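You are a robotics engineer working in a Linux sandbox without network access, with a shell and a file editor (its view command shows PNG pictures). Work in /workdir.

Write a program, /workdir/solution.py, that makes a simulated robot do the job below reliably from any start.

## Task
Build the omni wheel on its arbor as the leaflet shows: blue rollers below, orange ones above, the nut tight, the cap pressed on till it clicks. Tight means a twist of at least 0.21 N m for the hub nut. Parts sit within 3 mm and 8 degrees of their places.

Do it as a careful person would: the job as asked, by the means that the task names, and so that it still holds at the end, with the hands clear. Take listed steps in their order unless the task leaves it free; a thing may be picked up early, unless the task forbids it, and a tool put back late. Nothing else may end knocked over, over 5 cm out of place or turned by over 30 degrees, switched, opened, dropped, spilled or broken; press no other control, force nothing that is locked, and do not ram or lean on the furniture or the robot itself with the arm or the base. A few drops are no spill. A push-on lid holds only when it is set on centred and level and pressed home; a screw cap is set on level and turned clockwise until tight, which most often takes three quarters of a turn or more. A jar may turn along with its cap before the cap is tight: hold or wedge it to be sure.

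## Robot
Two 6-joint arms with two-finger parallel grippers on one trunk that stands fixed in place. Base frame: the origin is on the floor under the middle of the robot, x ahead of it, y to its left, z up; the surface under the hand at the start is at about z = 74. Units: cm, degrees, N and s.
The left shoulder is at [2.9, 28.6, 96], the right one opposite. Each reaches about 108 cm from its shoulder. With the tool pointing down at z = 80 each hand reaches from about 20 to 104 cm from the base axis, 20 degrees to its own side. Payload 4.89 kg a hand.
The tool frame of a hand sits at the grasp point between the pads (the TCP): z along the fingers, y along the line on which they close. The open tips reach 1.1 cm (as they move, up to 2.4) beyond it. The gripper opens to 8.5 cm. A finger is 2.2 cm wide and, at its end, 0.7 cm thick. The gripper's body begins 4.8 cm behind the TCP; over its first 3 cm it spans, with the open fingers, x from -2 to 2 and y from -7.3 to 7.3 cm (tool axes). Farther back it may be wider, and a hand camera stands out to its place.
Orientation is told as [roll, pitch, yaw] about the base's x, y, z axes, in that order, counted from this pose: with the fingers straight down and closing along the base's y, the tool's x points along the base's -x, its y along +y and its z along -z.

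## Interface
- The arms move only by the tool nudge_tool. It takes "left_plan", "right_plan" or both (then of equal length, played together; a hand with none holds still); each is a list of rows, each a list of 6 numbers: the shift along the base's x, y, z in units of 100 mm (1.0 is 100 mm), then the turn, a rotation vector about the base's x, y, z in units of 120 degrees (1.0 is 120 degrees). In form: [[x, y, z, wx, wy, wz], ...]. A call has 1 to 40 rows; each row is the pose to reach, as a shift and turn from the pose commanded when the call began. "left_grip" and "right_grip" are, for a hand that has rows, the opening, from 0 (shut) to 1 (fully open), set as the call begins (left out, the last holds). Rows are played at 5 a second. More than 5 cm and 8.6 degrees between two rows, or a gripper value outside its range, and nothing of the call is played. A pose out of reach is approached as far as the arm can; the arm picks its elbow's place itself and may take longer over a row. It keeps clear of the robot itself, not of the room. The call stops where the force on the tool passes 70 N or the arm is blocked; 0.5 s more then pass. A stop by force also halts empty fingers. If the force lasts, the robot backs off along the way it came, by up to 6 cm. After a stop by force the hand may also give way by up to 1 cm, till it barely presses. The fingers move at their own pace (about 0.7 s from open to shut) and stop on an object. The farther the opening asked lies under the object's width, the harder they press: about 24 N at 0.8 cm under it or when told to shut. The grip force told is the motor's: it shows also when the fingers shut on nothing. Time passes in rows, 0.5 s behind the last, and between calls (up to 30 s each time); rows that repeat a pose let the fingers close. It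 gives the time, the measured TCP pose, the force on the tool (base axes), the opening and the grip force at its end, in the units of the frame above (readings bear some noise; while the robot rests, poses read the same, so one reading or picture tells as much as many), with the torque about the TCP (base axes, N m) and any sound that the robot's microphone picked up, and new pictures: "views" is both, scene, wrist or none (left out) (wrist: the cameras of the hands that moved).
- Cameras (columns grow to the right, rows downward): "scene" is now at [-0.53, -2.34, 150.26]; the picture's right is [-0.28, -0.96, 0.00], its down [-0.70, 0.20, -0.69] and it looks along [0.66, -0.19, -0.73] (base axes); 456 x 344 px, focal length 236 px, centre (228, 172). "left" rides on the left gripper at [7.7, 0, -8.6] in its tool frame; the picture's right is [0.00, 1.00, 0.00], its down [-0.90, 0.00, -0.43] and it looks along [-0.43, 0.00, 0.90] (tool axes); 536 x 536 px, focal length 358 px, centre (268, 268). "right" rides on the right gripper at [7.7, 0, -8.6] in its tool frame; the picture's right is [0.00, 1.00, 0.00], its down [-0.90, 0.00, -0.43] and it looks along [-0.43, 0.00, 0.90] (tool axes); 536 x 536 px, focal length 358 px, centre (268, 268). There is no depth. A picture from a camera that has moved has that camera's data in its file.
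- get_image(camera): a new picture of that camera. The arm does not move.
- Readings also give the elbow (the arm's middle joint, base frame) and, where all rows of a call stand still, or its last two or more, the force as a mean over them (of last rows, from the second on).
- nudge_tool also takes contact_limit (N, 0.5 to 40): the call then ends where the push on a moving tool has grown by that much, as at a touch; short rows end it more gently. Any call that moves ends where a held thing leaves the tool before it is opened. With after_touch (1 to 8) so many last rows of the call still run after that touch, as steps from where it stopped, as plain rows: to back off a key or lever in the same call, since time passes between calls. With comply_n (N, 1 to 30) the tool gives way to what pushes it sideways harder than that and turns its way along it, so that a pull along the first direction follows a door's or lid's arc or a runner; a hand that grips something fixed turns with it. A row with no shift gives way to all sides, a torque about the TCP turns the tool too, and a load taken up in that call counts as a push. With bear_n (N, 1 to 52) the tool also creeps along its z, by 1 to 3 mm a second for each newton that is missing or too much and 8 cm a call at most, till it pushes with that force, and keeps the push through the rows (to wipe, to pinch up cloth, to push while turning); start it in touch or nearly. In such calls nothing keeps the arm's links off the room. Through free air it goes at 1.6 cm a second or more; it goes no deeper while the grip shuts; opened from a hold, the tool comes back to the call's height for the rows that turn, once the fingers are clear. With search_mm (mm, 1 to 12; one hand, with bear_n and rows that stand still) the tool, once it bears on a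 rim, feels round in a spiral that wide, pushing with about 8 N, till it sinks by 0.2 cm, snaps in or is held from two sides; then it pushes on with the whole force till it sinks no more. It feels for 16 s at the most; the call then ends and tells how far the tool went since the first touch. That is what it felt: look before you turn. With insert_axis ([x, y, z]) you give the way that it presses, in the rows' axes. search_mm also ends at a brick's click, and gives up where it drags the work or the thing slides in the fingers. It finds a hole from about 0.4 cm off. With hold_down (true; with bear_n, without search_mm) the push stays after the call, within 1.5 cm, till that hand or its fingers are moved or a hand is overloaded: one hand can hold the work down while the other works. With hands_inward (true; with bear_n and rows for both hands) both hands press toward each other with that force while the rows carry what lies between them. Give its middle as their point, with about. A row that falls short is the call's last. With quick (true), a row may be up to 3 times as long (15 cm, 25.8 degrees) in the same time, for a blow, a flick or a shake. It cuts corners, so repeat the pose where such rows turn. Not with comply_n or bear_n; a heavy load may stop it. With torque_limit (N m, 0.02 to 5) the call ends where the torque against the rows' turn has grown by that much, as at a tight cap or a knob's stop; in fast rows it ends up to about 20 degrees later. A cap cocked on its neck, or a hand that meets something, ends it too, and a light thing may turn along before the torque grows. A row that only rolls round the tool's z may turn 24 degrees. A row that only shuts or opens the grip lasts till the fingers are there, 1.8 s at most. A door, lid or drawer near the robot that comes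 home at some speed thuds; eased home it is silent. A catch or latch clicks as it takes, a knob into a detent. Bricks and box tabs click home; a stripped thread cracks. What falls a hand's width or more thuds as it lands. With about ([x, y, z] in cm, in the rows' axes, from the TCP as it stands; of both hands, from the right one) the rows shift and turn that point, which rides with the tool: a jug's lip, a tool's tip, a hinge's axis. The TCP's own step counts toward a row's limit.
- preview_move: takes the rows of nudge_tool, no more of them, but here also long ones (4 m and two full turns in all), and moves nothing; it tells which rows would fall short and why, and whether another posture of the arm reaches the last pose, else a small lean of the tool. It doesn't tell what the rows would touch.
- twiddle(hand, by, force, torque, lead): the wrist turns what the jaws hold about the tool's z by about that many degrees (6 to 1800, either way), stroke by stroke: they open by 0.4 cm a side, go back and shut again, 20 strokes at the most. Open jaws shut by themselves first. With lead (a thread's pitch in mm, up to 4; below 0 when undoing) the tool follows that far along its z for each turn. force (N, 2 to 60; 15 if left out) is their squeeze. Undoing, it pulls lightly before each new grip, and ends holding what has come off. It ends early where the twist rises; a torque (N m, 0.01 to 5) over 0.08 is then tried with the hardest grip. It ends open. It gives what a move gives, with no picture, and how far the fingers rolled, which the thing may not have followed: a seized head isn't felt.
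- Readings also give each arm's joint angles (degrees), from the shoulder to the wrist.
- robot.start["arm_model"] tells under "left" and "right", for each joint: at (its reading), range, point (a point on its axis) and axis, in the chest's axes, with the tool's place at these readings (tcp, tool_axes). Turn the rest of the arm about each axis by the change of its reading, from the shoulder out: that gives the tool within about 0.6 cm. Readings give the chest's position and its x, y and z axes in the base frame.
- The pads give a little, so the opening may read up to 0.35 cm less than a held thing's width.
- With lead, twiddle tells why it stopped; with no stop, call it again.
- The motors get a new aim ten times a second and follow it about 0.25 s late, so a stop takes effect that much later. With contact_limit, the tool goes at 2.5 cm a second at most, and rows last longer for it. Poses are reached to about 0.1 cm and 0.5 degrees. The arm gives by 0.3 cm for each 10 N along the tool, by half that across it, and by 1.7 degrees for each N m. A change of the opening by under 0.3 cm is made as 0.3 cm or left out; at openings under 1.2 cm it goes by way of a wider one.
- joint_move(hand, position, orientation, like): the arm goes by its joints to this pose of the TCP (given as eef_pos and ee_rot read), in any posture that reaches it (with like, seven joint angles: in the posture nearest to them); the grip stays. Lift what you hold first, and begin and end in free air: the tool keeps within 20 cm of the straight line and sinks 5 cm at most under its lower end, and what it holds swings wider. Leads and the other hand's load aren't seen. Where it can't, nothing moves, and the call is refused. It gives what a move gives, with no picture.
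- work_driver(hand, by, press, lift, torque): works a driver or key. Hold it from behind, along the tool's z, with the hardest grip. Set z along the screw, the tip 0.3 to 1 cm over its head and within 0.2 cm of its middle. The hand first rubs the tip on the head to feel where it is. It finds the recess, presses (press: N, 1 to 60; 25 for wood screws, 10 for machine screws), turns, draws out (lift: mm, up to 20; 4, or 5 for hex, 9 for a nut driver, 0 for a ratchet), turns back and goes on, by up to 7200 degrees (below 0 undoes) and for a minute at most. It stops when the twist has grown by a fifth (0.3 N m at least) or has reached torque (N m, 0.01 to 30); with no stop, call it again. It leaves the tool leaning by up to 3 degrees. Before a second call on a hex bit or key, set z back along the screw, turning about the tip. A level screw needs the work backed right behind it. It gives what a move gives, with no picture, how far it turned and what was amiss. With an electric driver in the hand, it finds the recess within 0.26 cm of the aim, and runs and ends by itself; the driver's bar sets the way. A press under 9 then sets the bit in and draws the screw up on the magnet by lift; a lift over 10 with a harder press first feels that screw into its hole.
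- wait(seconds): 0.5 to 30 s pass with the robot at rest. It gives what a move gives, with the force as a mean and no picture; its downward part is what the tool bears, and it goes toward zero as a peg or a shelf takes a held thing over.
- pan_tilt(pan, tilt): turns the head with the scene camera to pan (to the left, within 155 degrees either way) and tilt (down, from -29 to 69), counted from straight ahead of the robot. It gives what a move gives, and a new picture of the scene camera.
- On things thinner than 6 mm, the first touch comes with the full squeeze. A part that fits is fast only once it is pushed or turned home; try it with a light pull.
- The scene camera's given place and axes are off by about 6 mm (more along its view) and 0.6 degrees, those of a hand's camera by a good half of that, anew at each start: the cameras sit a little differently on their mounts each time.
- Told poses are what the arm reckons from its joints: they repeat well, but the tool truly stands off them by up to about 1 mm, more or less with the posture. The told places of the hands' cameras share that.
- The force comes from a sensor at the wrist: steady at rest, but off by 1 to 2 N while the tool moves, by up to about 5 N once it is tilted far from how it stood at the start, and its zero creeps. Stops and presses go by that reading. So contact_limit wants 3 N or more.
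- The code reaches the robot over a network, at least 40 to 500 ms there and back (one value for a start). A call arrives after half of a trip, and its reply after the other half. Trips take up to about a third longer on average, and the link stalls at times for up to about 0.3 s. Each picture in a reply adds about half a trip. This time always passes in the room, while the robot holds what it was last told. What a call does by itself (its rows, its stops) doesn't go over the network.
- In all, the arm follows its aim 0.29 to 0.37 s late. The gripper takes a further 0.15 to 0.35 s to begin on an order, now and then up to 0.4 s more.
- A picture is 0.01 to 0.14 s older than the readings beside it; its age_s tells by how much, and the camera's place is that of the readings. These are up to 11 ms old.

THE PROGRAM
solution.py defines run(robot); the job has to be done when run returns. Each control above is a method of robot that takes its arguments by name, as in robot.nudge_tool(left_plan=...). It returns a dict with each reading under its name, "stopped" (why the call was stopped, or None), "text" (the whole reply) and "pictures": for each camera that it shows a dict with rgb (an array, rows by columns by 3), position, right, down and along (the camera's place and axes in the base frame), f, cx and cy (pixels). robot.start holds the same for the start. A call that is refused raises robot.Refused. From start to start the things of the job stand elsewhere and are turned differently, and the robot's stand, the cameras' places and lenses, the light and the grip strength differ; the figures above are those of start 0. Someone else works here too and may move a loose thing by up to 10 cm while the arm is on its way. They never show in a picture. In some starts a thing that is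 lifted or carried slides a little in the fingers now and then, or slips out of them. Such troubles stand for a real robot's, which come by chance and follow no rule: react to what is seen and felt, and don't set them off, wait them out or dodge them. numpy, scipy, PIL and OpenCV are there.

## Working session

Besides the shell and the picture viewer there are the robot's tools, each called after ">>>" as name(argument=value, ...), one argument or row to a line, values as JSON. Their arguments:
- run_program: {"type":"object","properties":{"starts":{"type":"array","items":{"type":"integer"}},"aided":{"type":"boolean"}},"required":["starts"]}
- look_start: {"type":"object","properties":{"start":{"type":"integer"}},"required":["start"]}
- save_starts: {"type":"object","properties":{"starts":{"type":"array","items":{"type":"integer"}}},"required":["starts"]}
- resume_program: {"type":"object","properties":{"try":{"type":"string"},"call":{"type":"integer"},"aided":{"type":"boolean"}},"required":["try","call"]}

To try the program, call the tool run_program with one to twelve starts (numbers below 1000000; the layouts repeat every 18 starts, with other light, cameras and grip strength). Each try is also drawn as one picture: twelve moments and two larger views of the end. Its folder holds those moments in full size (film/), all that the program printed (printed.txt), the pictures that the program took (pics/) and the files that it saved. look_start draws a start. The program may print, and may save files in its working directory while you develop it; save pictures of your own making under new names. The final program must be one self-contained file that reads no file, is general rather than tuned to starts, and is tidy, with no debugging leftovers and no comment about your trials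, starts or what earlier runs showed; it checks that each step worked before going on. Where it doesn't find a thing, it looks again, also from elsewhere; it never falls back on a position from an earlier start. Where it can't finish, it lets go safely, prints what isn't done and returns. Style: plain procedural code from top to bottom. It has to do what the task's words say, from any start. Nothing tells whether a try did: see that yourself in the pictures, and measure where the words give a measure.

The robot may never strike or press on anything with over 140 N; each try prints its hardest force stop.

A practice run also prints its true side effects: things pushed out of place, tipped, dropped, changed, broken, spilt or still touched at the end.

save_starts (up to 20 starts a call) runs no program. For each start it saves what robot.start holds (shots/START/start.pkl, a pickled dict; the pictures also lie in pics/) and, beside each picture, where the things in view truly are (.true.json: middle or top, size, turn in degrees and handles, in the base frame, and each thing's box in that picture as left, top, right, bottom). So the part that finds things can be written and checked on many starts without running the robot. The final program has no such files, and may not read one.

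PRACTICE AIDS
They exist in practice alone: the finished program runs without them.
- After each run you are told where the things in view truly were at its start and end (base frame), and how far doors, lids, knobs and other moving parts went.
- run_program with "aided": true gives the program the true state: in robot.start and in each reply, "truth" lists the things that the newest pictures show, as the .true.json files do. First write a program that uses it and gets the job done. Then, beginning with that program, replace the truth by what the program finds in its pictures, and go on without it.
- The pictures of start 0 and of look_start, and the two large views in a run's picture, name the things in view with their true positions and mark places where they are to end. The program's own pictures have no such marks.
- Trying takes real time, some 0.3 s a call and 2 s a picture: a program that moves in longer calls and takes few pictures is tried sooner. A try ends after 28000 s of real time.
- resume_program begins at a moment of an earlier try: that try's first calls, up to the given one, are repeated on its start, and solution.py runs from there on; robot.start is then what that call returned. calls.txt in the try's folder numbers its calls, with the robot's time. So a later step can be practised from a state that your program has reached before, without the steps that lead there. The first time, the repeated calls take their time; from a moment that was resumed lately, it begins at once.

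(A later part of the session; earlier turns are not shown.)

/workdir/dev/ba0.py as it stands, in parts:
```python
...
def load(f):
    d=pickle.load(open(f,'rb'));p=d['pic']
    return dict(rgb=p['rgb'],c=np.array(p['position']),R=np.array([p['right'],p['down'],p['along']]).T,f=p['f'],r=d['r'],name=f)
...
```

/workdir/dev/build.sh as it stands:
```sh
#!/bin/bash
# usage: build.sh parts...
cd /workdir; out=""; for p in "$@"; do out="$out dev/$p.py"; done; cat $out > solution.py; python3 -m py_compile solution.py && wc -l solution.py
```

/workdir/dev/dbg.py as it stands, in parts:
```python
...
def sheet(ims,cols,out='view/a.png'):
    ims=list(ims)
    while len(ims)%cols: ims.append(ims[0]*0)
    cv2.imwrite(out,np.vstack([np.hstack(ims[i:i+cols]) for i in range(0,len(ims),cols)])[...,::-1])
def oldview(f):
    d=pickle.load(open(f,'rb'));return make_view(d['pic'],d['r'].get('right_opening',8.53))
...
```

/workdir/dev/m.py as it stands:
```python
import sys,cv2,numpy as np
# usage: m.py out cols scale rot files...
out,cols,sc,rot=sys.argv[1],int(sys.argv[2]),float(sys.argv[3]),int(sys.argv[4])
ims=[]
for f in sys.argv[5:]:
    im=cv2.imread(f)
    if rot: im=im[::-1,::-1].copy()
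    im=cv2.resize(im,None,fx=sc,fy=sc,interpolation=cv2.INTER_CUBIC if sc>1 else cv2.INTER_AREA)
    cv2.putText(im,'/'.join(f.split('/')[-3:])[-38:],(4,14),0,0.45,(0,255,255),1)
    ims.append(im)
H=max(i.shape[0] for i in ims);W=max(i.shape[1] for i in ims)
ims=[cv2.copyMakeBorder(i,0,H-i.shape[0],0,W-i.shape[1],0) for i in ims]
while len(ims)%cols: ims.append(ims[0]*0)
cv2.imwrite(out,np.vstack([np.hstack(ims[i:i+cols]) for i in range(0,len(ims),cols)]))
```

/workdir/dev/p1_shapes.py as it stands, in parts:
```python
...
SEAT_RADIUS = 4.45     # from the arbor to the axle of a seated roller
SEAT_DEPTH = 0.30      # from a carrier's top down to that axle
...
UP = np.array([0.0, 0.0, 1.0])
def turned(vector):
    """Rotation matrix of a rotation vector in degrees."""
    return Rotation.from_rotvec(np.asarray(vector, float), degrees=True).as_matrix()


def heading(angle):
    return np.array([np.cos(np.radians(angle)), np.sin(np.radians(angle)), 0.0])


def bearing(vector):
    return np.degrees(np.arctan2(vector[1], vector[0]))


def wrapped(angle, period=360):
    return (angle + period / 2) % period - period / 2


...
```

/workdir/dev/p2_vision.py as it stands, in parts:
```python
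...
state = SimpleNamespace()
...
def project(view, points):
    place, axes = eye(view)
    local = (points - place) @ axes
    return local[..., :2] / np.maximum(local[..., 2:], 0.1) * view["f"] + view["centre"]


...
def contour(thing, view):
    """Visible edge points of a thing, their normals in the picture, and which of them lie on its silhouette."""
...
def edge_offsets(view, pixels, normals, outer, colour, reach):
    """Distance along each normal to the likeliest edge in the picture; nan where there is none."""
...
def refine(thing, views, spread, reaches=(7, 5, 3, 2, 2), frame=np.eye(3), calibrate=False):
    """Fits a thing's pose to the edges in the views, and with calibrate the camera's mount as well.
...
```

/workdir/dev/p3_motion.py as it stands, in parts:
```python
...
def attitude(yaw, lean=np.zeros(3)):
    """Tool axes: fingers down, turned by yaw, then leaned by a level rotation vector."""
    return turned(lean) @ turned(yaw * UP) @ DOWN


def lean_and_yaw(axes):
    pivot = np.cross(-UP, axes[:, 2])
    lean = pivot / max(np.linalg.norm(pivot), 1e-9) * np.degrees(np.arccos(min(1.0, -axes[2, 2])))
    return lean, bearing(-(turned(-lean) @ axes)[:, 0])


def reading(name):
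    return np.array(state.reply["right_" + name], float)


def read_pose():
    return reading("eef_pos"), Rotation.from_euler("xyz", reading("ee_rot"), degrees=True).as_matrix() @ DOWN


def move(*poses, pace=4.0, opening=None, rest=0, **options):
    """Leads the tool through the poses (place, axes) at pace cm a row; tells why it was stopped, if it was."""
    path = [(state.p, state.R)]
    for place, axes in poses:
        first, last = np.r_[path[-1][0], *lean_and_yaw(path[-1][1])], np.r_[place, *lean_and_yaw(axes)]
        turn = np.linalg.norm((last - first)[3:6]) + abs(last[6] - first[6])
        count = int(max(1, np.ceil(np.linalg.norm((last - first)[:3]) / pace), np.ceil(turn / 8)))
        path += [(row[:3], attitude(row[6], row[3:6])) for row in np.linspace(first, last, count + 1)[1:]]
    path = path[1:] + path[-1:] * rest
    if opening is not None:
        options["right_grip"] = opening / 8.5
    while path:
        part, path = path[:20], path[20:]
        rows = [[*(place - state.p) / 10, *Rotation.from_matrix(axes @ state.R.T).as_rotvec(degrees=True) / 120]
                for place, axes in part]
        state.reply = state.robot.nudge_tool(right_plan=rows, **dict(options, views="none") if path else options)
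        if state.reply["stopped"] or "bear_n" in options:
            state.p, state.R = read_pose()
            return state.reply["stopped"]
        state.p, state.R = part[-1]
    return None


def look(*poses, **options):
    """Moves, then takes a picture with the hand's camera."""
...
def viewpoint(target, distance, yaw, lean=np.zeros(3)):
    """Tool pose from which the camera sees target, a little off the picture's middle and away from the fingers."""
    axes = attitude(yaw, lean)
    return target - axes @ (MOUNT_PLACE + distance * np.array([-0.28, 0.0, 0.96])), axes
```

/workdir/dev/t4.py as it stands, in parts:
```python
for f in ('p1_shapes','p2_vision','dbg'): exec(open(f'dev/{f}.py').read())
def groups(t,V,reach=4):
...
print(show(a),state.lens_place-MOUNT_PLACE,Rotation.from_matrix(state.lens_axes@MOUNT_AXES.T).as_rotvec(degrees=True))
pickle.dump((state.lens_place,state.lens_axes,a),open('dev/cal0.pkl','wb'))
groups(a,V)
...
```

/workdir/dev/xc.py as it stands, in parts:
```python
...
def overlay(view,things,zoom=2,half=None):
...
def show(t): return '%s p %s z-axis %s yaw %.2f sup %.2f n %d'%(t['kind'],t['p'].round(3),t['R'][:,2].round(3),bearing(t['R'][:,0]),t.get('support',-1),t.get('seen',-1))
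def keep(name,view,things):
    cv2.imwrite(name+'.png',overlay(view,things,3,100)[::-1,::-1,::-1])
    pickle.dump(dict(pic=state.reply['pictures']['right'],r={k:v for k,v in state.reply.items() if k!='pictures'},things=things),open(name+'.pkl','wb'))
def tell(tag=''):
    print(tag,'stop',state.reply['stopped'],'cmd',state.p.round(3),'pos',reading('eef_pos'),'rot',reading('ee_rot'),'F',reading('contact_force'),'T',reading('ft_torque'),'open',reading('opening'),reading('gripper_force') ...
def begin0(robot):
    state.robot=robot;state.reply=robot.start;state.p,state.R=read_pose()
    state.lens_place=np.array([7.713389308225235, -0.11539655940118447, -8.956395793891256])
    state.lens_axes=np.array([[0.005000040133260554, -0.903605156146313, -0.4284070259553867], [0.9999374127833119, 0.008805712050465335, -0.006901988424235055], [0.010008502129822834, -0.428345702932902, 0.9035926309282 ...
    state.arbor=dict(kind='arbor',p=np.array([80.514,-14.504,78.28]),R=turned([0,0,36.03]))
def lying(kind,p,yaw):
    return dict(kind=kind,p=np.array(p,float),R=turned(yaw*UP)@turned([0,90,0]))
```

```bash
cd /workdir; cat runs/008_start0/printed.txt | cut -c1-260; python3 dev/m.py view/a.png 5 0.6 0 runs/008_start0/r0?.png
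```

```text
blue p [ 86.696 -26.502  75.372] z-axis [ 0.97  -0.212 -0.115] yaw 177.48 sup 0.88 n 130 [86.7, -26.5, 75.2]
down stop None cmd [ 86.696 -26.502  77.11 ] pos [ 86.72 -26.55  77.11] rot [  0.   -0.2 -12.2] F [ 0.1 -0.5  0.7] T [0.07 0.01 0.04] open 3.4 0.0 []
 pre blue p [ 86.647 -26.501  75.372] z-axis [ 0.97  -0.215 -0.114] yaw 175.27 sup 0.92 n 98 [ 86.733 -26.565  77.15 ]
shut stop None cmd [ 86.696 -26.505  77.11 ] pos [ 86.72 -26.55  77.13] rot [  0.   -0.2 -12.2] F [ 0.2 -0.4  0.7] T [0.07 0.03 0.04] open 2.0 22.9 []
 shut blue p [ 86.641 -26.55   75.372] z-axis [ 0.971 -0.214 -0.109] yaw 178.13 sup 0.87 n 46
 in hand [ 0.1   -0.007  1.778] [-0.994 -0.004  0.113]
 in hand [0.089 0.014 1.778] [-0.989 -0.006  0.148] 0.8444444444444444 45
hover stop None cmd [ 75.56  -14.593  81.285] pos [ 75.52 -14.59  81.27] rot [ 16.1   0.  -90. ] F [-0.5 -0.4  0.2] T [ 0.07 -0.04  0.05] open 1.92 24.2 []
 off [0.042 0.057 1.614]
touch stop stopped in row 17 (right hand): the force on the tool changed by as much as was asked; the commanded pose now lies on the row's line, as far along as the tool got cmd [ 75.53 -14.56  79.91] pos [ 75.53 -14.56  79.91] rot [ 16.1   0.  -90. ] F [-0.8 
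rest stop None cmd [ 75.53  -14.569  79.91 ] pos [ 75.54 -14.56  79.93] rot [ 16.1   0.  -90. ] F [-0.7 -0.3  0.3] T [ 0.04 -0.07  0.02] open 1.92 24.1 []
 off [0.072 0.037 0.274]
open stop None cmd [ 75.53  -14.569  79.91 ] pos [ 75.54 -14.56  79.93] rot [ 16.1   0.  -90. ] F [-0.7 -0.5  0.1] T [ 0.07 -0.09  0.03] open 2.67 0.0 []
 seated [ 4.425  0.183 -0.565] [-0.034  0.995 -0.097] 0.7857142857142857
blue p [ 62.82  -12.675  75.082] z-axis [ 0.972 -0.232 -0.047] yaw 145.80 sup 0.95 n 128 [62.7, -12.7, 75.2]
down stop None cmd [ 62.82  -12.675  77.11 ] pos [ 62.81 -12.66  77.17] rot [ -0.1  -0.1 -13.3] F [ 0.1 -0.3  0.7] T [0.06 0.02 0.01] open 3.4 0.1 []
 pre blue p [ 62.873 -12.691  75.082] z-axis [ 0.971 -0.238  0.003] yaw 64.37 sup 0.91 n 98 [ 62.86  -12.693  77.206]
shut stop None cmd [ 62.82  -12.675  77.146] pos [ 62.82 -12.65  77.2 ] rot [ -0.1  -0.2 -13.3] F [ 0.2 -0.1  0.9] T [0.01 0.03 0.01] open 2.0 23.9 []
 shut blue p [ 62.874 -12.694  75.083] z-axis [ 0.972 -0.235  0.003] yaw 68.15 sup 0.85 n 48
 in hand [-0.007  0.003  2.123] [-1.    -0.005  0.001]
 in hand [-0.036  0.009  2.122] [-1.    -0.025 -0.018] 0.7755102040816326 49
hover stop None cmd [78.852 -9.759 81.622] pos [78.91 -9.73 81.65] rot [-15.9  -0.1  17.8] F [0.2 0.  0.3] T [ 0.01 -0.02  0.04] open 2.0 23.3 []
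 off [-0.02  -0.059  1.653]
touch stop stopped in row 13 (right hand): the force on the tool changed by as much as was asked; the commanded pose now lies on the row's line, as far along as the tool got cmd [78.94 -9.74 80.72] pos [78.94 -9.74 80.72] rot [-15.9   0.   17.8] F [ 0.7 -0.6  
rest stop None cmd [78.94 -9.74 80.72] pos [78.94 -9.73 80.72] rot [-15.9   0.   17.8] F [ 0.6 -0.5  1.3] T [-0.04 -0.02  0.06] open 1.96 23.5 []
 off [-0.025 -0.102  0.718]
open stop None cmd [78.94 -9.74 80.72] pos [78.94 -9.73 80.72] rot [-15.9   0.   17.8] F [0.2 0.3 0.4] T [-0.04 -0.02  0.05] open 2.72 0.0 []
 seated [ 4.391 -0.23  -0.246] [ 0.003 -0.959 -0.283] 0.8320610687022901
blue p [69.22  -0.981 75.438] z-axis [0.993 0.002 0.115] yaw 10.12 sup 0.78 n 128 [69, -1, 75.9]
down stop None cmd [69.22  -0.981 77.81 ] pos [69.25 -0.99 77.77] rot [-0.1  0.   0.1] F [ 0.  -0.5  0.9] T [0.06 0.   0.01] open 3.4 0.0 []
 pre blue p [69.356 -0.996 75.438] z-axis [0.996 0.003 0.089] yaw 12.97 sup 0.49 n 97 [69.274 -1.01  77.822]
shut stop None cmd [69.22  -0.981 77.81 ] pos [69.26 -0.99 77.79] rot [-0.1  0.   0.1] F [ 0.  -0.4  0.7] T [0.06 0.   0.02] open 1.96 23.8 []
 shut blue p [69.381 -0.98  75.438] z-axis [ 0.996 -0.019  0.082] yaw 16.26 sup 0.41 n 49
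 in hand [-0.103  0.033  2.374] [-0.997 -0.021 -0.081]
 in hand [-0.088  0.002  2.373] [-0.996 -0.01  -0.092] 0.6222222222222222 45
hover stop None cmd [ 78.995 -19.379  81.861] pos [ 78.95 -19.34  81.89] rot [ 15.9  -0.2 -17.8] F [-0.4 -0.8  0.9] T [0.09 0.   0.01] open 1.92 23.8 []
 off [ 0.001 -0.006  1.638]
touch stop stopped in row 15 (right hand): the force on the tool changed by as much as was asked; the commanded pose now lies on the row's line, as far along as the tool got cmd [ 79.01 -19.33  80.77] pos [ 79.01 -19.33  80.77] rot [ 15.9  -0.1 -17.8] F [ 0.  
rest stop None cmd [ 79.01 -19.33  80.77] pos [ 79.01 -19.33  80.77] rot [ 15.9  -0.1 -17.8] F [ 0.2 -0.1  1.4] T [ 0.05  0.06 -0.01] open 1.92 23.6 []
 off [-0.027  0.021  0.535]
open stop None cmd [ 79.01 -19.33  80.77] pos [ 78.99 -19.42  80.76] rot [ 15.9  -0.1 -17.8] F [-0.1 -0.8  0.5] T [0.09 0.05 0.  ] open 2.67 0.0 []
 seated [ 4.289  0.324 -0.479] [ 0.05   0.988 -0.146] 0.7014925373134329
blue p [62.066  7.442 75.079] z-axis [ 0.894  0.447 -0.038] yaw 166.47 sup 0.89 n 128 [62, 7.4, 75.2]
down stop None cmd [62.066  7.442 77.11 ] pos [62.03  7.45 77.06] rot [-0.2  0.  26.8] F [ 0.3 -0.6  0.7] T [0.06 0.03 0.01] open 3.36 0.0 []
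 pre blue p [62.07   7.422 75.079] z-axis [ 0.889  0.457 -0.005] yaw 127.16 sup 0.88 n 98 [62.04   7.451 77.087]
shut stop None cmd [62.066  7.442 77.11 ] pos [62.04  7.45 77.07] rot [-0.2 -0.1 26.8] F [ 0.4 -0.2  0.7] T [0.01 0.05 0.01] open 1.88 23.9 []
 shut blue p [62.067  7.468 75.08 ] z-axis [ 0.891  0.455 -0.006] yaw 127.99 sup 0.86 n 42
 in hand [-0.029  0.007  2.006] [-1.     0.005  0.008]
 in hand [-0.053  0.007  2.006] [-0.998 -0.016  0.055] 0.8333333333333334 42
hover stop None cmd [ 83.205 -10.542  81.479] pos [ 83.14 -10.44  81.41] rot [-14.8   0.9 -49.2] F [ 0.9 -0.1  0.2] T [0.03 0.08 0.  ] open 1.88 24.0 []
 off [-0.577  1.644  1.496]
touch stop stopped in row 12 (right hand): the force on the tool changed by as much as was asked; the commanded pose now lies on the row's line, as far along as the tool got cmd [ 83.74 -10.67  80.94] pos [ 83.74 -10.67  80.94] rot [-14.7   0.9 -49.2] F [ 1.1 
rest stop None cmd [ 83.722 -10.67   80.94 ] pos [ 83.67 -10.65  80.98] rot [-14.7   0.9 -49.2] F [ 2.3 -0.3  2.9] T [0.03 0.05 0.01] open 1.88 23.5 []
 off [-0.294  1.173  1.052]
open stop None cmd [ 83.722 -10.67   80.94 ] pos [ 83.62 -10.73  80.86] rot [-14.8   1.  -49.4] F [ 1.  -0.2  0. ] T [ 0.01  0.08 -0.01] open 2.76 0.2 []
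 seated [4.604 1.211 0.652] [ 0.11  -0.992 -0.059] 0.14375
blue p [ 89.838 -16.193  75.158] z-axis [ 0.975 -0.208 -0.081] yaw 175.56 sup 0.90 n 62 [89.7, -16.1, 75.2]
down stop None cmd [ 89.838 -16.193  77.11 ] pos [ 85.78 -11.78  80.57] rot [-15.1  -0.1 -55. ] F [ 0.6 -0.4  0.5] T [0.05 0.04 0.02] open 3.36 0.0 []
 pre blue p [ 89.813 -16.195  75.158] z-axis [ 0.974 -0.213 -0.075] yaw 176.16 sup 0.90 n 42 [ 85.802 -11.8    80.584]
shut stop None cmd [ 85.862 -11.86   80.524] pos [ 85.8  -11.77  80.58] rot [-15.1  -0.1 -55. ] F [0.9 0.  0.6] T [-0.01  0.06  0.03] open 0.0 20.0 []
 shut blue p [ 89.838 -16.193  75.158] z-axis [ 0.975 -0.208 -0.081] yaw 175.56 sup 0.00 n 0
 in hand [-5.906  2.18   5.048] [-0.729  0.678 -0.096]
 in hand [-5.906  2.18   5.048] [-0.729  0.678 -0.096] 0.0 0
hover stop None cmd [ 85.672 -11.959  79.569] pos [ 85.74 -11.82  79.5 ] rot [-14.7  -0.9 -54.6] F [11.   3.6 31.7] T [-0.37  0.59  0.21] open 0.0 13.2 []
 off [ 4.179  3.798 -3.818]
touch stop stopped in row 4 (right hand): the force on the tool changed by as much as was asked; the commanded pose now lies on the row's line, as far along as the tool got cmd [ 85.79 -11.83  79.52] pos [ 85.79 -11.83  79.52] rot [-14.6  -1.1 -54.6] F [3.4 0.
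rest stop None cmd [ 85.79  -11.843  79.52 ] pos [ 85.79 -11.83  79.51] rot [-14.7  -1.1 -54.6] F [1.4 0.2 3.7] T [-0.01  0.11  0.01] open 0.0 14.0 []
 off [ 4.252  3.827 -3.789]
open stop None cmd [ 85.79  -11.843  79.52 ] pos [ 85.87 -11.84  79.61] rot [-14.6  -1.2 -54.6] F [2.8 0.5 4.6] T [-0.04  0.07  0.03] open 2.67 0.0 []
 seated [ 8.444  4.139 -3.062] [0.899 0.435 0.042] 0.9395973154362416
```

View /workdir/view/a.png

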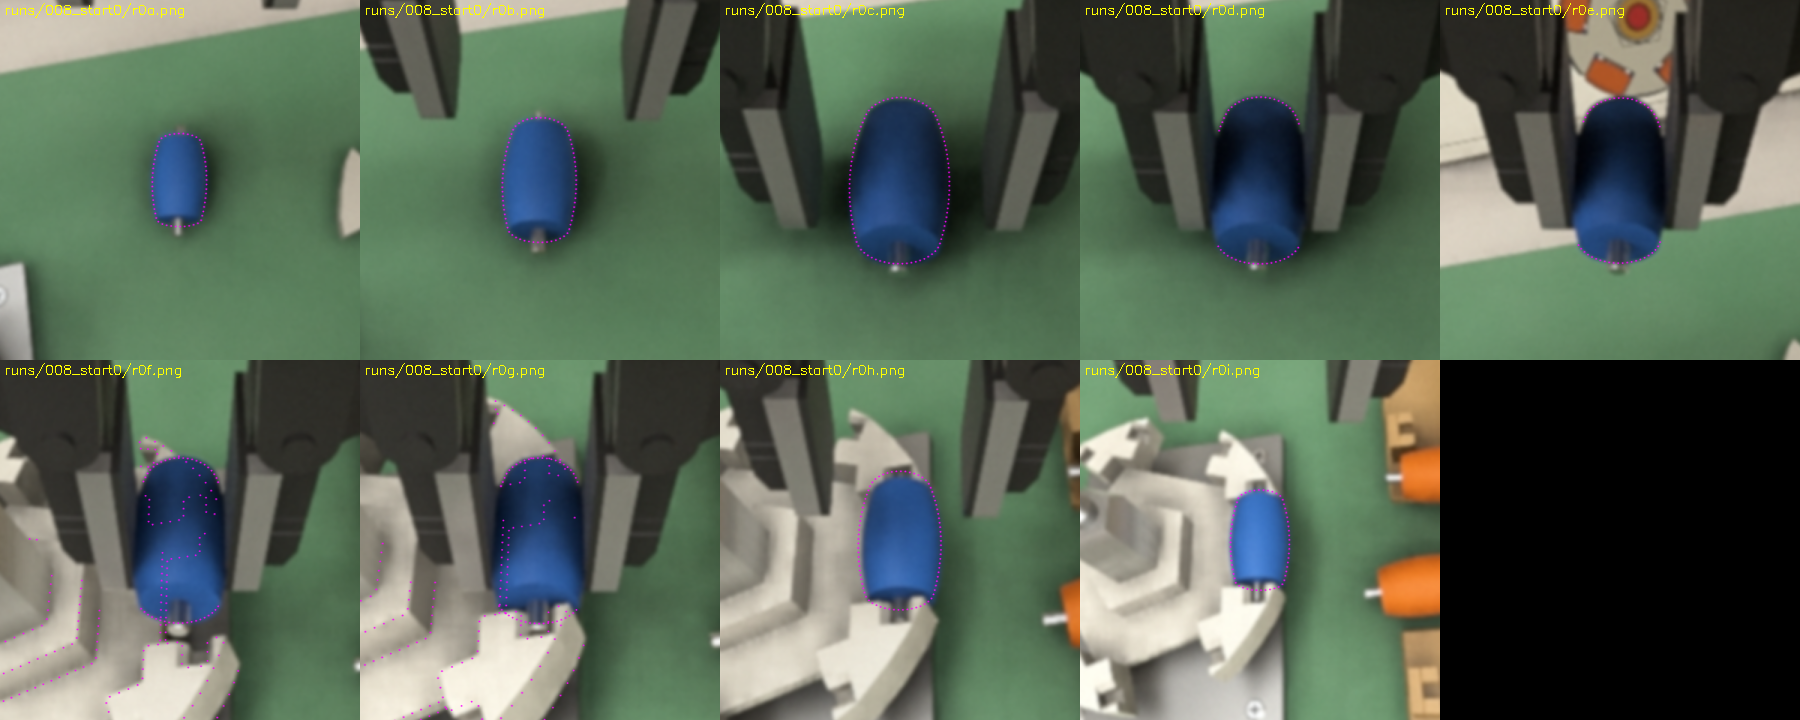

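View /workdir/runs/008_start0/film.png

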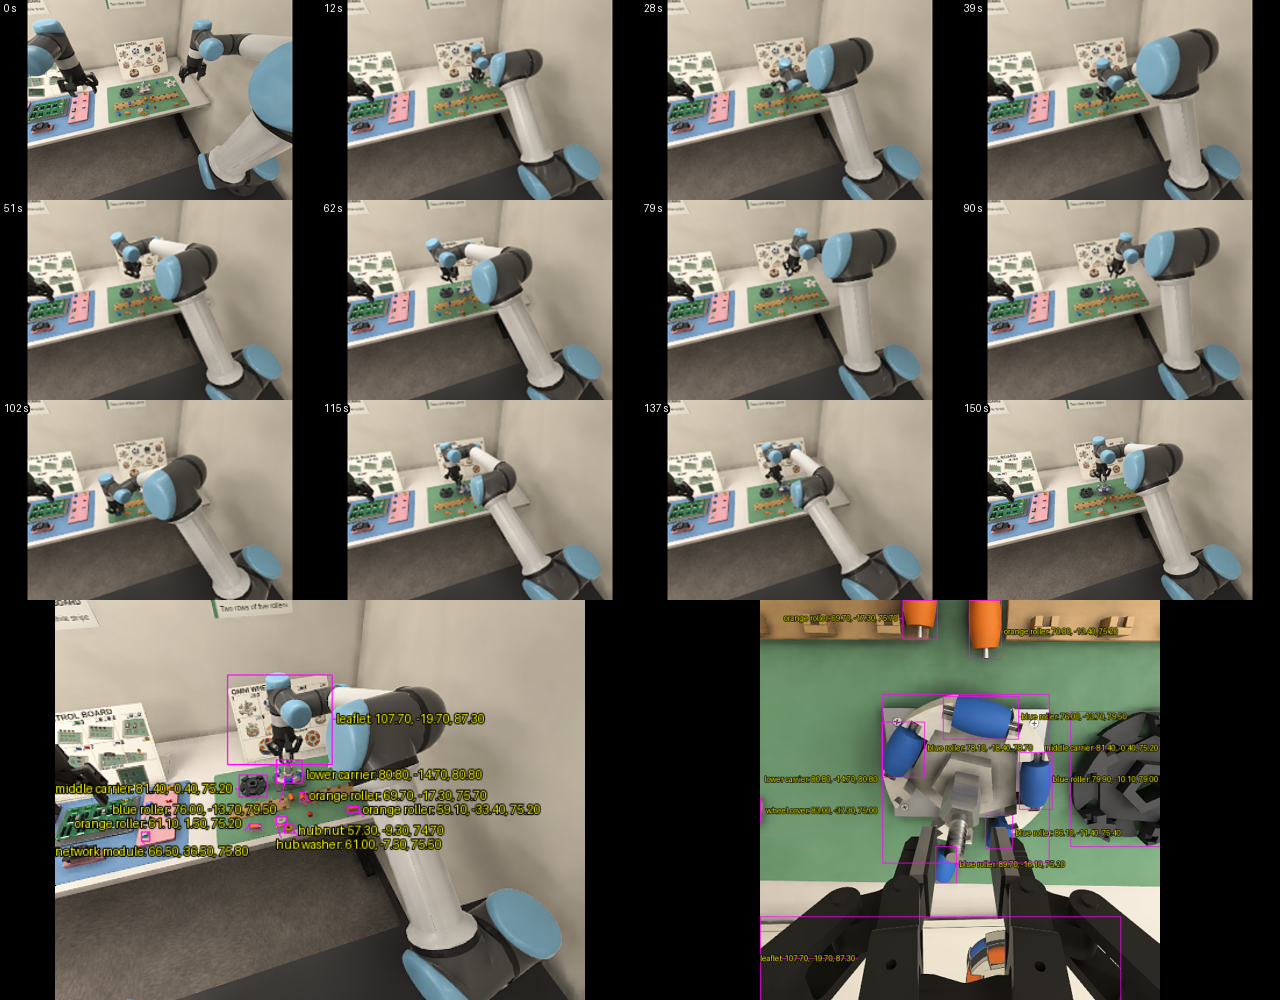

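```bash
cd /workdir; sed -n 48,90p runs/008_start0/calls.txt | cut -c1-330; python3 - <<'EOF'
import pickle
for n in ('r3f','r4a'):
    print(pickle.load(open(f'/workdir/runs/008_start0/{n}.pkl','rb'))['r']['text'])
EOF
python3 dev/m.py view/a.png 4 0.7 0 runs/008_start0/r[123][fghi].png
```

```text
48 88.6 s nudge_tool
49 90.1 s nudge_tool
50 93.0 s nudge_tool
51 94.2 s nudge_tool
52 95.7 s nudge_tool
53 96.8 s nudge_tool
54 98.4 s nudge_tool
55 99.6 s nudge_tool
56 102.1 s nudge_tool
57 103.3 s nudge_tool
58 105.1 s nudge_tool
59 108.8 s nudge_tool
60 110.4 s nudge_tool
61 113.5 s nudge_tool
62 114.7 s nudge_tool
63 116.8 s nudge_tool
64 118.0 s nudge_tool
65 119.1 s nudge_tool
66 120.8 s nudge_tool
67 122.1 s nudge_tool
68 123.2 s nudge_tool
69 124.4 s nudge_tool
70 125.9 s nudge_tool
71 127.1 s nudge_tool
72 129.8 s nudge_tool
73 131.0 s nudge_tool
74 132.3 s nudge_tool
75 133.5 s nudge_tool
76 135.3 s nudge_tool
77 136.9 s nudge_tool
78 138.1 s nudge_tool
79 140.4 s nudge_tool
80 144.6 s nudge_tool
81 146.2 s nudge_tool
82 147.4 s nudge_tool
83 150.2 s nudge_tool
time_s: 110.4
left_eef_pos: [52.26, 35.24, 105.73]
left_ee_rot: [-0.1, 0.0, 0.0]
left_contact_force: [-0.5, 0.3, 0.4]
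left_ft_torque: [-0.04, -0.09, -0.01]
left_opening: 8.53
left_gripper_force: 0.1
left_joint angles: [-8.4, -4.7, 0.0, 107.1, 102.3, 90.0, -8.4]
left_elbow: [2.7, 40.81, 138.4]
right_eef_pos: [83.14, -10.44, 81.41]
right_ee_rot: [-14.8, 0.9, -49.2]
right_contact_force: [0.9, -0.1, 0.2]
right_ft_torque: [0.03, 0.08, 0.0]
right_opening: 1.88
right_gripper_force: 24.0
right_joint angles: [14.7, 68.8, 0.0, 27.3, 82.4, 95.6, 64.4]
right_elbow: [44.21, -31.31, 111.4]
right joints allow a turn about the tool's z of: [110.0, -240.0]
chest position: [-0.0, -0.0, 95.99]
chest axes: [[1.0, 0.0, 0.0], [0.0, 1.0, 0.0], [0.0, 0.0, 1.0]]
head pan, tilt: [-16.2, 46.5]
time_s: 123.2
left_eef_pos: [52.26, 35.24, 105.73]
left_ee_rot: [-0.1, 0.0, 0.0]
left_contact_force: [-0.5, 0.2, 1.3]
left_ft_torque: [-0.04, -0.08, -0.01]
left_opening: 8.53
left_gripper_force: 0.1
left_joint angles: [-8.4, -4.7, 0.0, 107.1, 102.3, 90.0, -8.4]
left_elbow: [2.7, 40.81, 138.4]
right_eef_pos: [85.01, -10.4, 83.62]
right_ee_rot: [-15.0, -0.1, -54.0]
right_contact_force: [0.5, -0.3, 0.4]
right_ft_torque: [0.03, 0.04, 0.0]
right_opening: 3.36
right_gripper_force: 0.1
right_joint angles: [14.3, 77.9, 0.0, 5.4, 69.4, 95.6, 69.1]
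right_elbow: [46.09, -30.99, 104.89]
right hand out of reach, approached as far as the arm can: row 1 (row 1: joint 3 at its end (1 is at the shoulder); short by 3.7 cm and 0.0 degrees)
right joints allow a turn about the tool's z of: [100.0, -240.0]
chest position: [-0.0, -0.0, 95.99]
chest axes: [[1.0, 0.0, 0.0], [0.0, 1.0, 0.0], [0.0, 0.0, 1.0]]
head pan, tilt: [-16.2, 46.5]
```

View /workdir/view/a.png

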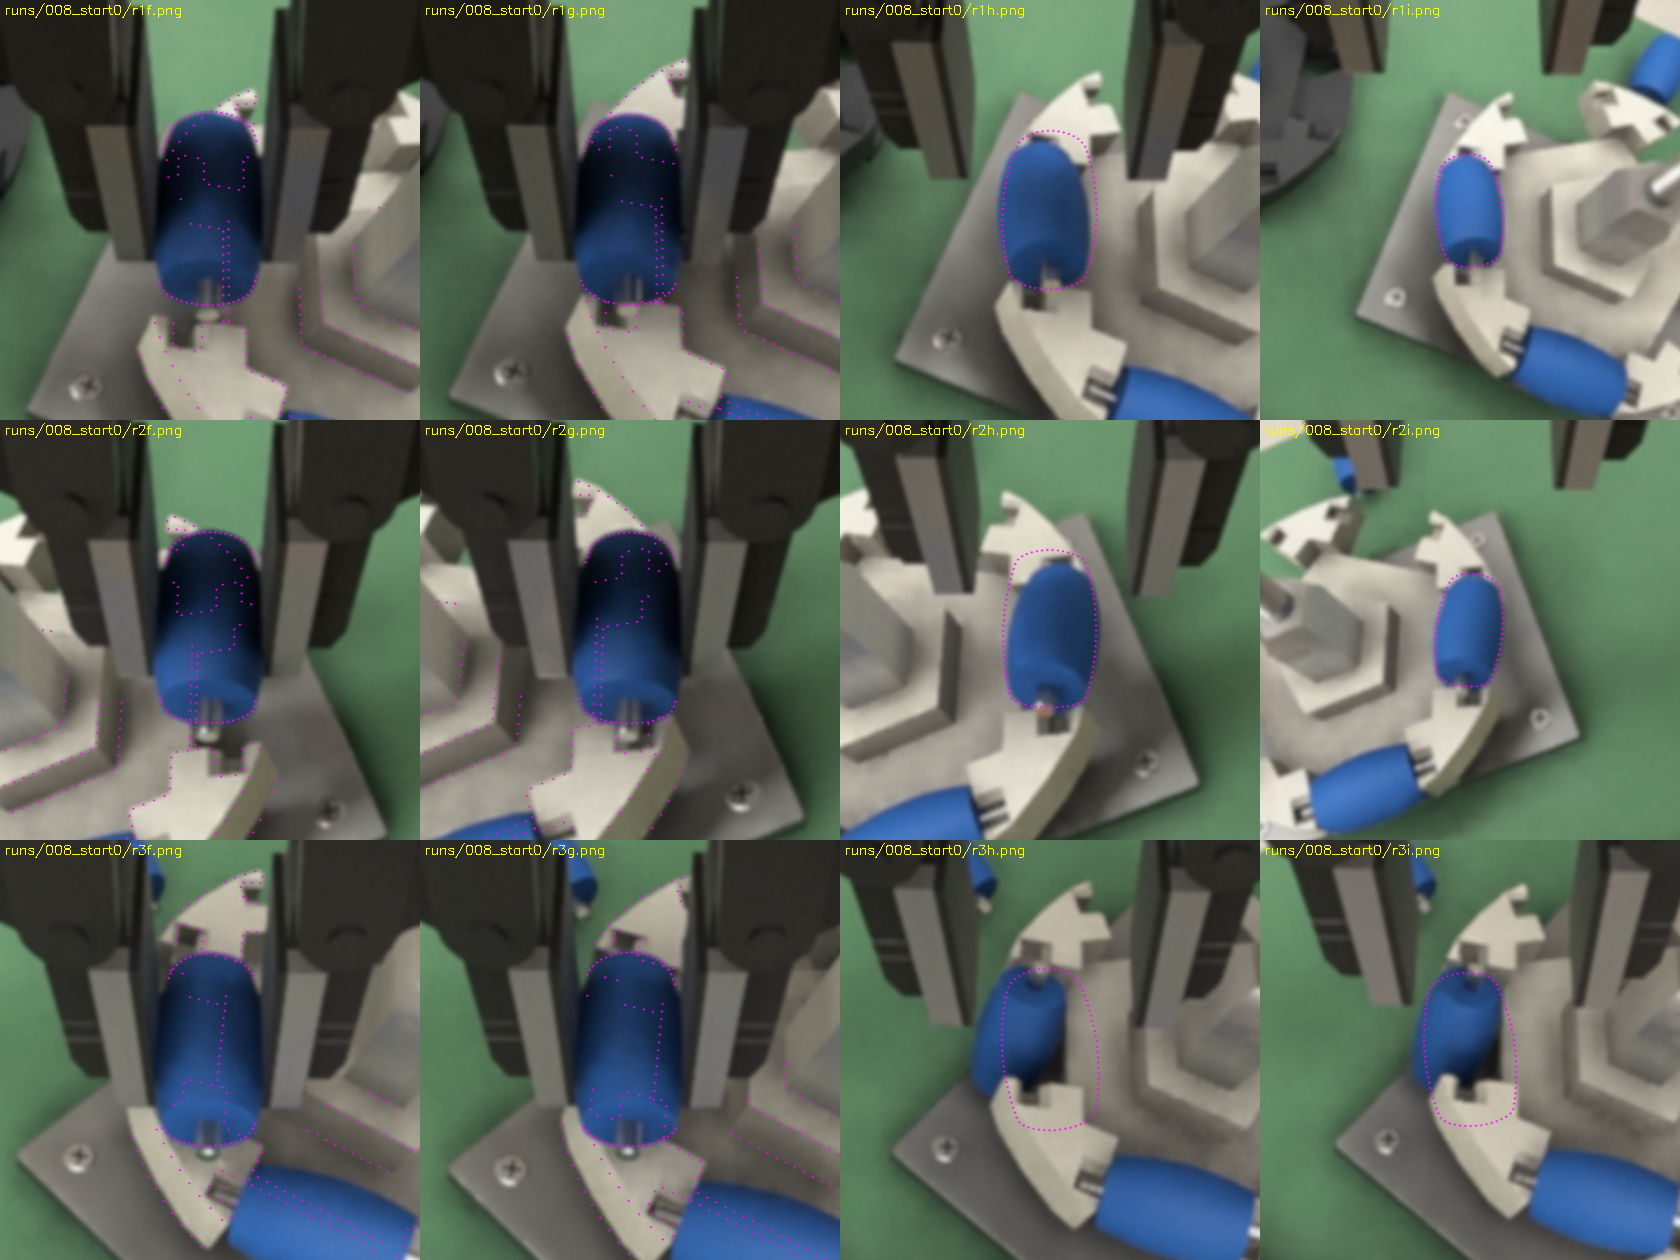

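```bash
cd /workdir; cat > dev/t5.py <<'EOF'
for f in ('p1_shapes','p2_vision','p3_motion','dbg'): exec(open(f'dev/{f}.py').read())
state.shoulder=np.array([6,-42,96.])
def stretch(place,axes):
    wrist=place-24.2*axes[:,2]-state.shoulder
    across=heading(bearing(wrist)-np.degrees(np.arcsin(13.3/np.linalg.norm(wrist[:2])))+90)
    link=np.cross(across,axes[:,2])
    return np.linalg.norm(wrist+10*link/np.linalg.norm(link)-13.3*across)
for n in ('r3f','r4a','r3h','r3i','r0a'):
    r=pickle.load(open(f'runs/008_start0/{n}.pkl','rb'))['r'];state.reply=r
    e=r['right_joint angles'][3]
    print(n,stretch(*read_pose()),np.sqrt(42.5**2+39.2**2+2*42.5*39.2*np.cos(np.radians(e))),e)
for b in (0,18,36,72,-36):
  for lean in (12,16):
    R=attitude(wrapped(b+90,180),lean*heading(b+90))
    print(b,lean,[round(stretch(np.array([80.5,-14.5,78+h])+4.45*heading(b)-R@[0,0,1.9],R),1) for h in (0,2,4,6,8,10)])
EOF
python3 dev/t5.py
cat > dev/t6.py <<'EOF'
for f in ('p1_shapes','p2_vision','p3_motion','dbg'): exec(open(f'dev/{f}.py').read())
state.lens_place,state.lens_axes,A=pickle.load(open('dev/cal0.pkl','rb'))
T=[([86.7,-26.5,75.2],-12),([62.7,-12.7,75.2],-14),([69,-1,75.9],0),([62,7.4,75.2],27)]
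ims=[]
for i,(p,yaw) in enumerate(T):
    for s in 'abc':
        v=oldview(f'runs/008_start0/r{i}{s}.pkl')
        t=dict(kind='blue',p=np.array(p),R=turned(yaw*UP)@turned([0,90,0]))
        t=refine(t,[v],[.3,.3,.001,.01,.01,5]);print(i,s,show(t))
        pts,n,o=contour(t,v);off=edge_offsets(v,project(v,pts),n,o,'blue',3)
        loc=(pts-t['p'])@t['R']
        near=loc[:,2]<-1.45;far=loc[:,2]>1.45;mid=np.abs(loc[:,2])<.5;q=~(near|far|mid)
        print('    near %.2f far %.2f mid %.2f quarter %.2f'%tuple(np.nanmedian(off[m]) for m in (near,far,mid,q)))
        if s!='a': ims.append(overlay(v,[t],4,62)[::-1,::-1])
sheet(ims,4)
EOF
python3 dev/t6.py
```

```text
r3f 79.41904133381857 79.39623806709163 27.3
r4a 81.59927375920086 81.6094508378623 5.4
r3h 81.49646218271775 81.5062422855455 7.9
r3i 81.7236565178748 81.6947512038762 1.3
r0a 71.75498903008845 71.71450862853031 57.3
0 12 [np.float64(78.5), np.float64(78.8), np.float64(79.1), np.float64(79.5), np.float64(79.9), np.float64(80.4)]
0 16 [np.float64(80.4), np.float64(80.7), np.float64(81.0), np.float64(81.4), np.float64(81.8), np.float64(82.2)]
18 12 [np.float64(79.1), np.float64(79.4), np.float64(79.7), np.float64(80.0), np.float64(80.5), np.float64(80.9)]
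18 16 [np.float64(81.1), np.float64(81.3), np.float64(81.6), np.float64(82.0), np.float64(82.4), np.float64(82.9)]
36 12 [np.float64(78.7), np.float64(79.0), np.float64(79.3), np.float64(79.7), np.float64(80.1), np.float64(80.5)]
36 16 [np.float64(80.6), np.float64(80.9), np.float64(81.2), np.float64(81.5), np.float64(82.0), np.float64(82.4)]
72 12 [np.float64(75.4), np.float64(75.7), np.float64(76.0), np.float64(76.3), np.float64(76.8), np.float64(77.2)]
72 16 [np.float64(76.7), np.float64(77.0), np.float64(77.3), np.float64(77.6), np.float64(78.0), np.float64(78.5)]
-36 12 [np.float64(74.9), np.float64(75.2), np.float64(75.5), np.float64(75.9), np.float64(76.3), np.float64(76.8)]
-36 16 [np.float64(76.2), np.float64(76.4), np.float64(76.8), np.float64(77.1), np.float64(77.6), np.float64(78.0)]
0 a blue p [ 86.753 -26.522  75.2  ] z-axis [ 0.976 -0.218 -0.   ] yaw 151.65 sup 0.95 n 74
    near -0.56 far -0.12 mid 0.43 quarter 0.15
0 b blue p [ 86.753 -26.522  75.2  ] z-axis [ 0.976 -0.218 -0.   ] yaw 151.65 sup 0.95 n 74
    near -0.56 far -0.12 mid 0.43 quarter 0.15
0 c blue p [ 86.722 -26.512  75.2  ] z-axis [ 0.977 -0.215 -0.   ] yaw 166.31 sup 0.86 n 99
    near -0.98 far -0.16 mid 0.30 quarter -0.31
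1 a blue p [ 62.759 -12.674  75.2  ] z-axis [ 0.972 -0.236 -0.   ] yaw 163.45 sup 0.95 n 74
    near -0.48 far -0.28 mid -0.20 quarter -0.11
1 b blue p [ 62.759 -12.674  75.2  ] z-axis [ 0.972 -0.236 -0.   ] yaw 163.45 sup 0.95 n 74
    near -0.48 far -0.28 mid -0.20 quarter -0.11
1 c blue p [ 62.808 -12.667  75.2  ] z-axis [ 0.975 -0.224 -0.   ] yaw 172.28 sup 0.77 n 99
    near -0.13 far -0.22 mid -0.36 quarter 0.11
2 a blue p [68.995 -0.997 75.9  ] z-axis [ 1.     0.013 -0.   ] yaw 178.34 sup 0.74 n 74
    near nan far -0.06 mid -0.56 quarter -0.36
2 b blue p [68.995 -0.997 75.9  ] z-axis [ 1.     0.013 -0.   ] yaw 178.34 sup 0.74 n 74
    near nan far -0.06 mid -0.56 quarter -0.36
2 c blue p [69.022 -0.988 75.9  ] z-axis [ 1.     0.014 -0.   ] yaw -171.06 sup 0.53 n 100
    near nan far 0.15 mid -0.61 quarter -0.18
3 a blue p [62.022  7.394 75.2  ] z-axis [ 0.89   0.456 -0.   ] yaw -158.09 sup 0.88 n 74
    near -0.62 far -0.12 mid -0.29 quarter -0.05
3 b blue p [62.022  7.394 75.2  ] z-axis [ 0.89   0.456 -0.   ] yaw -158.09 sup 0.88 n 74
    near -0.62 far -0.12 mid -0.29 quarter -0.05
3 c blue p [61.99   7.401 75.2  ] z-axis [ 0.886  0.463 -0.   ] yaw -149.44 sup 0.72 n 100
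    near -0.34 far -0.29 mid -0.30 quarter 0.03/workdir/dev/t6.py:13: RuntimeWarning: All-NaN slice encountered
  print('    near %.2f far %.2f mid %.2f quarter %.2f'%tuple(np.nanmedian(off[m]) for m in (near,far,mid,q)))
```

View /workdir/view/a.png

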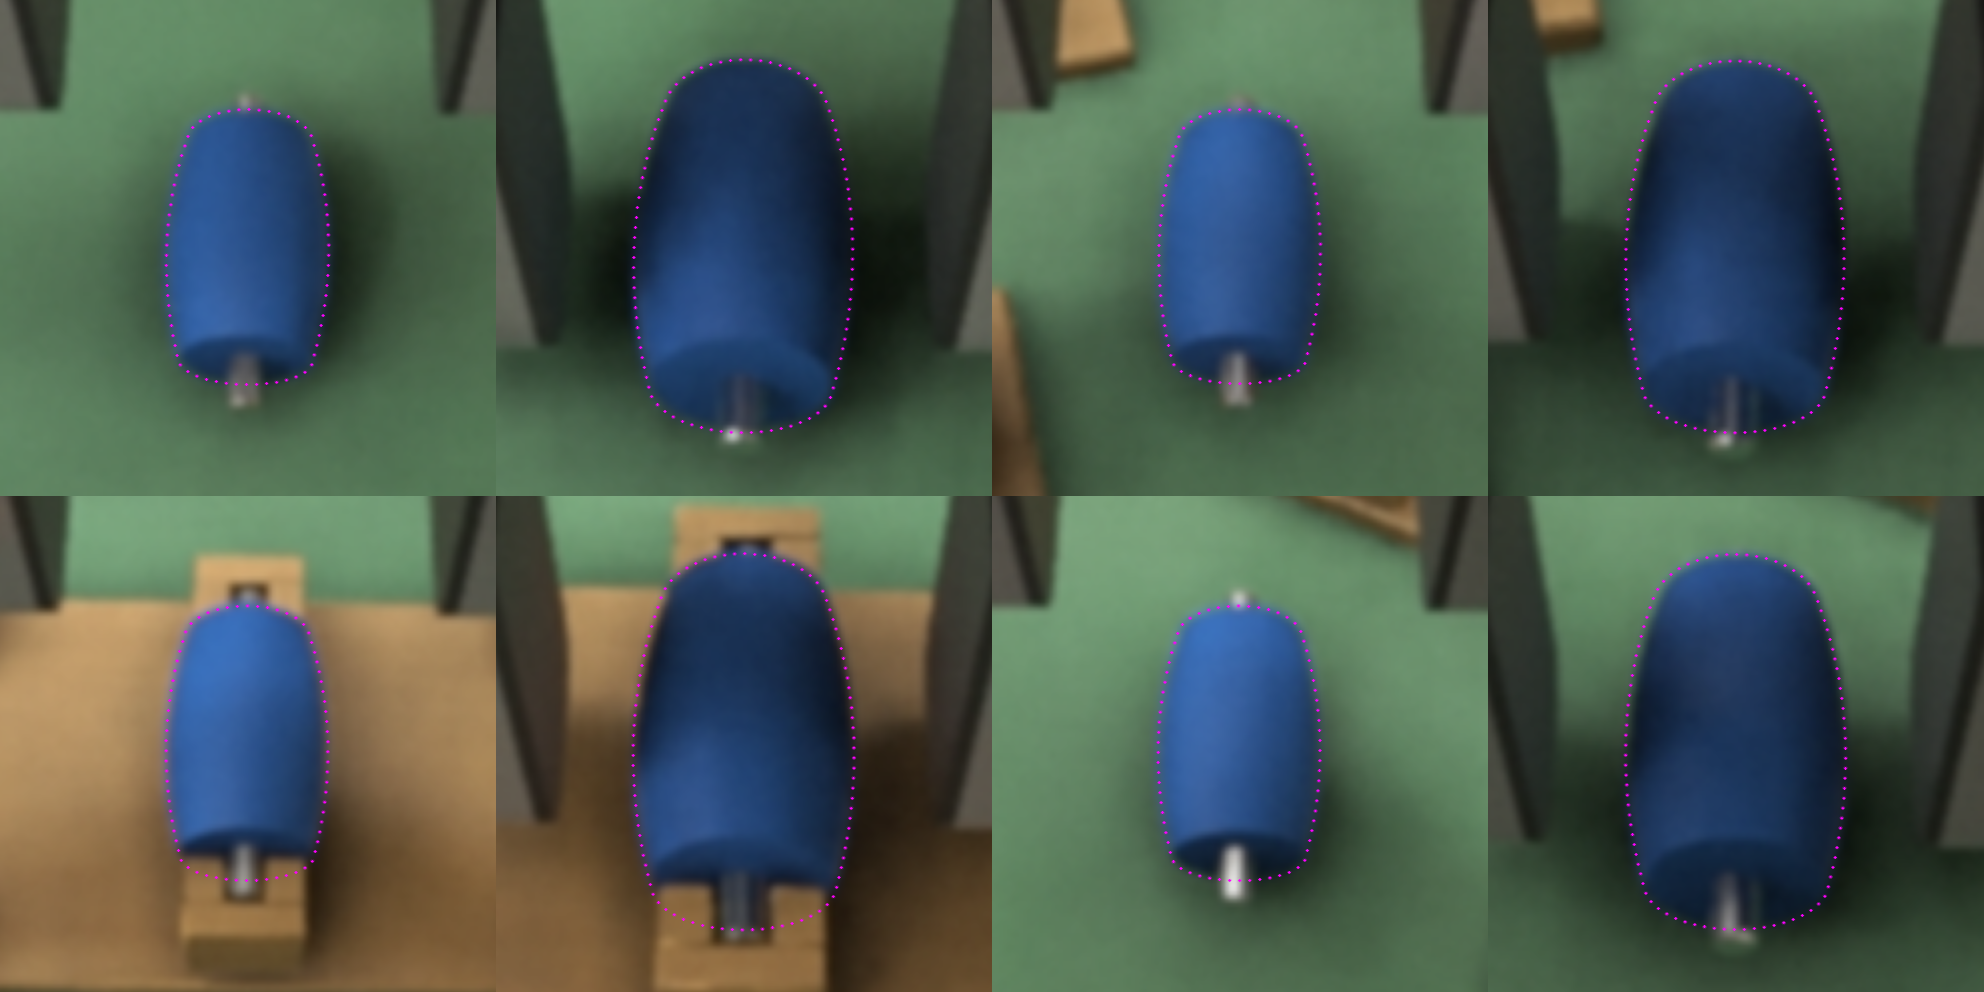

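```bash
cd /workdir; python3 - <<'EOF'
s=open('dev/p3_motion.py').read()
s=s.replace('''        if state.reply["stopped"] or "bear_n" in options:
            state.p, state.R = read_pose()
            return state.reply["stopped"]
        state.p, state.R = part[-1]
''','''        if state.reply["stopped"] or "bear_n" in options or "out of reach" in state.reply["text"]:
            place, axes = read_pose()
            line = part[-1][0] - state.p
            if "contact_limit" in options and len(poses) == 1 and np.allclose(state.R, part[-1][1]):
                state.p = state.p + line * (line @ (place - state.p)) / (line @ line)
            else:
                state.p, state.R = place, axes
            return state.reply["stopped"] or "out of reach" in state.reply["text"]
        state.p, state.R = part[-1]
''')
open('dev/p3_motion.py','w').write(s)
EOF
cat > dev/x2.py <<'EOF'

def grab(p,yaw,kind='blue',tag='g'):
    yaw=wrapped(yaw,180);t=lying(kind,p,yaw)
    move((np.r_[state.p[:2],89],attitude(lean_and_yaw(state.R)[1])),(np.r_[p[:2],89],attitude(yaw)),opening=3.4)
    v2=look((t['p']+[0,0,7],attitude(yaw)))
    t=refine(t,[v2],[.5,.5,.001,.01,.01,10]);print(show(t),p)
    yaw=wrapped(bearing(t['R'][:,2]),180)
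    g=np.r_[t['p'][:2],p[2]+2.41-0.5]
    move((g+[0,0,2],attitude(yaw)))
    move((g,attitude(yaw)),pace=.5,contact_limit=4)
    move((state.p,state.R),opening=0,rest=5)
    v=look((state.p,state.R));t=refine(t,[v],[.2,.2,.001,.01,.01,3]);print(' shut',show(t))
    hp,hR=(t['p']-v['p'])@v['R'],v['R'].T@t['R'];print(' in hand',hp,hR[:,2])
    v=look((np.r_[state.p[:2],89],state.R));t=refine(dict(t,p=v['p']+v['R']@hp,R=v['R']@hR),[v],[.2,.2,.001,.01,.01,3])
    hp,hR=(t['p']-v['p'])@v['R'],v['R'].T@t['R'];print(' in hand',hp,hR[:,2],t['support'],t['seen'])
    return t,hp,hR
def run(robot):
    begin0(robot)
    A=state.arbor
    robot.nudge_tool(left_plan=[[-.1*k/5,1.8*k/5,0,0,0,0] for k in range(1,6)])
    t,hp,hR=grab([86.7,-26.5,75.2],-12)
    b=180;out=heading(b);tan=heading(b+90);F=np.array([out,tan,UP]).T
    R=attitude(wrapped(b+90,180),14*tan)
    seat=A['p']+SEAT_RADIUS*out-SEAT_DEPTH*UP
    q=seat-R@hp
    move((np.r_[q[:2],89],attitude(wrapped(b+90,180))),(q+[0,0,3],R))
    for i,(dr,dt) in enumerate([(0,0),(0,.05),(0,-.05),(0,.1),(0,-.1),(0,.15),(0,-.15),(.08,0),(-.08,0),(.14,0),(-.14,0),(.2,0),(-.2,0),(0,0)]):
        d=dr*out+dt*tan
        v=look((np.r_[state.p[:2],q[2]+1.4],R),(q+d+[0,0,1.4],R))
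        th=refine(dict(t,p=v['p']+v['R']@hp,R=v['R']@hR),[v],[.2,.2,.001,3,3,3],frame=v['R'])
        print((dr,dt),'hover',(v['p']+v['R']@hp-seat)@F,'hand',(th['p']-v['p'])@v['R'],(v['R'].T@th['R'])[:,2])
        s=move((q+d-[0,0,.35],R),pace=.09,contact_limit=3);f1=reading('contact_force')
        v=look((state.p,state.R));th=refine(dict(t,p=v['p']+v['R']@hp,R=v['R']@hR),[v],[.2,.2,.001,3,3,3],frame=v['R']);keep(f't{i:02d}',v,[th])
        print('      touch',bool(s),(v['p']+v['R']@hp-seat)@F,'hand',(th['p']-v['p'])@v['R'],(v['R'].T@th['R'])[:,2],f1@F,reading('contact_force')@F,reading('ft_torque')@F)
    move((state.p,state.R),opening=2.7,rest=4);tell('open')
    v=look((state.p-3*R[:,2],R));keep(f'h',v,[th])
    move((np.r_[state.p[:2],90],state.R))
    for k,y in enumerate((0,60,-60)):
        v=look(viewpoint(A['p'],22,y));a=refine(A,[v],[.3,.3,.01,.01,.01,3]);print(show(a));keep(f'end{k}',v,[a])
EOF
dev/build.sh p1_shapes p2_vision p3_motion xc x2
```

```text
443 solution.py
```

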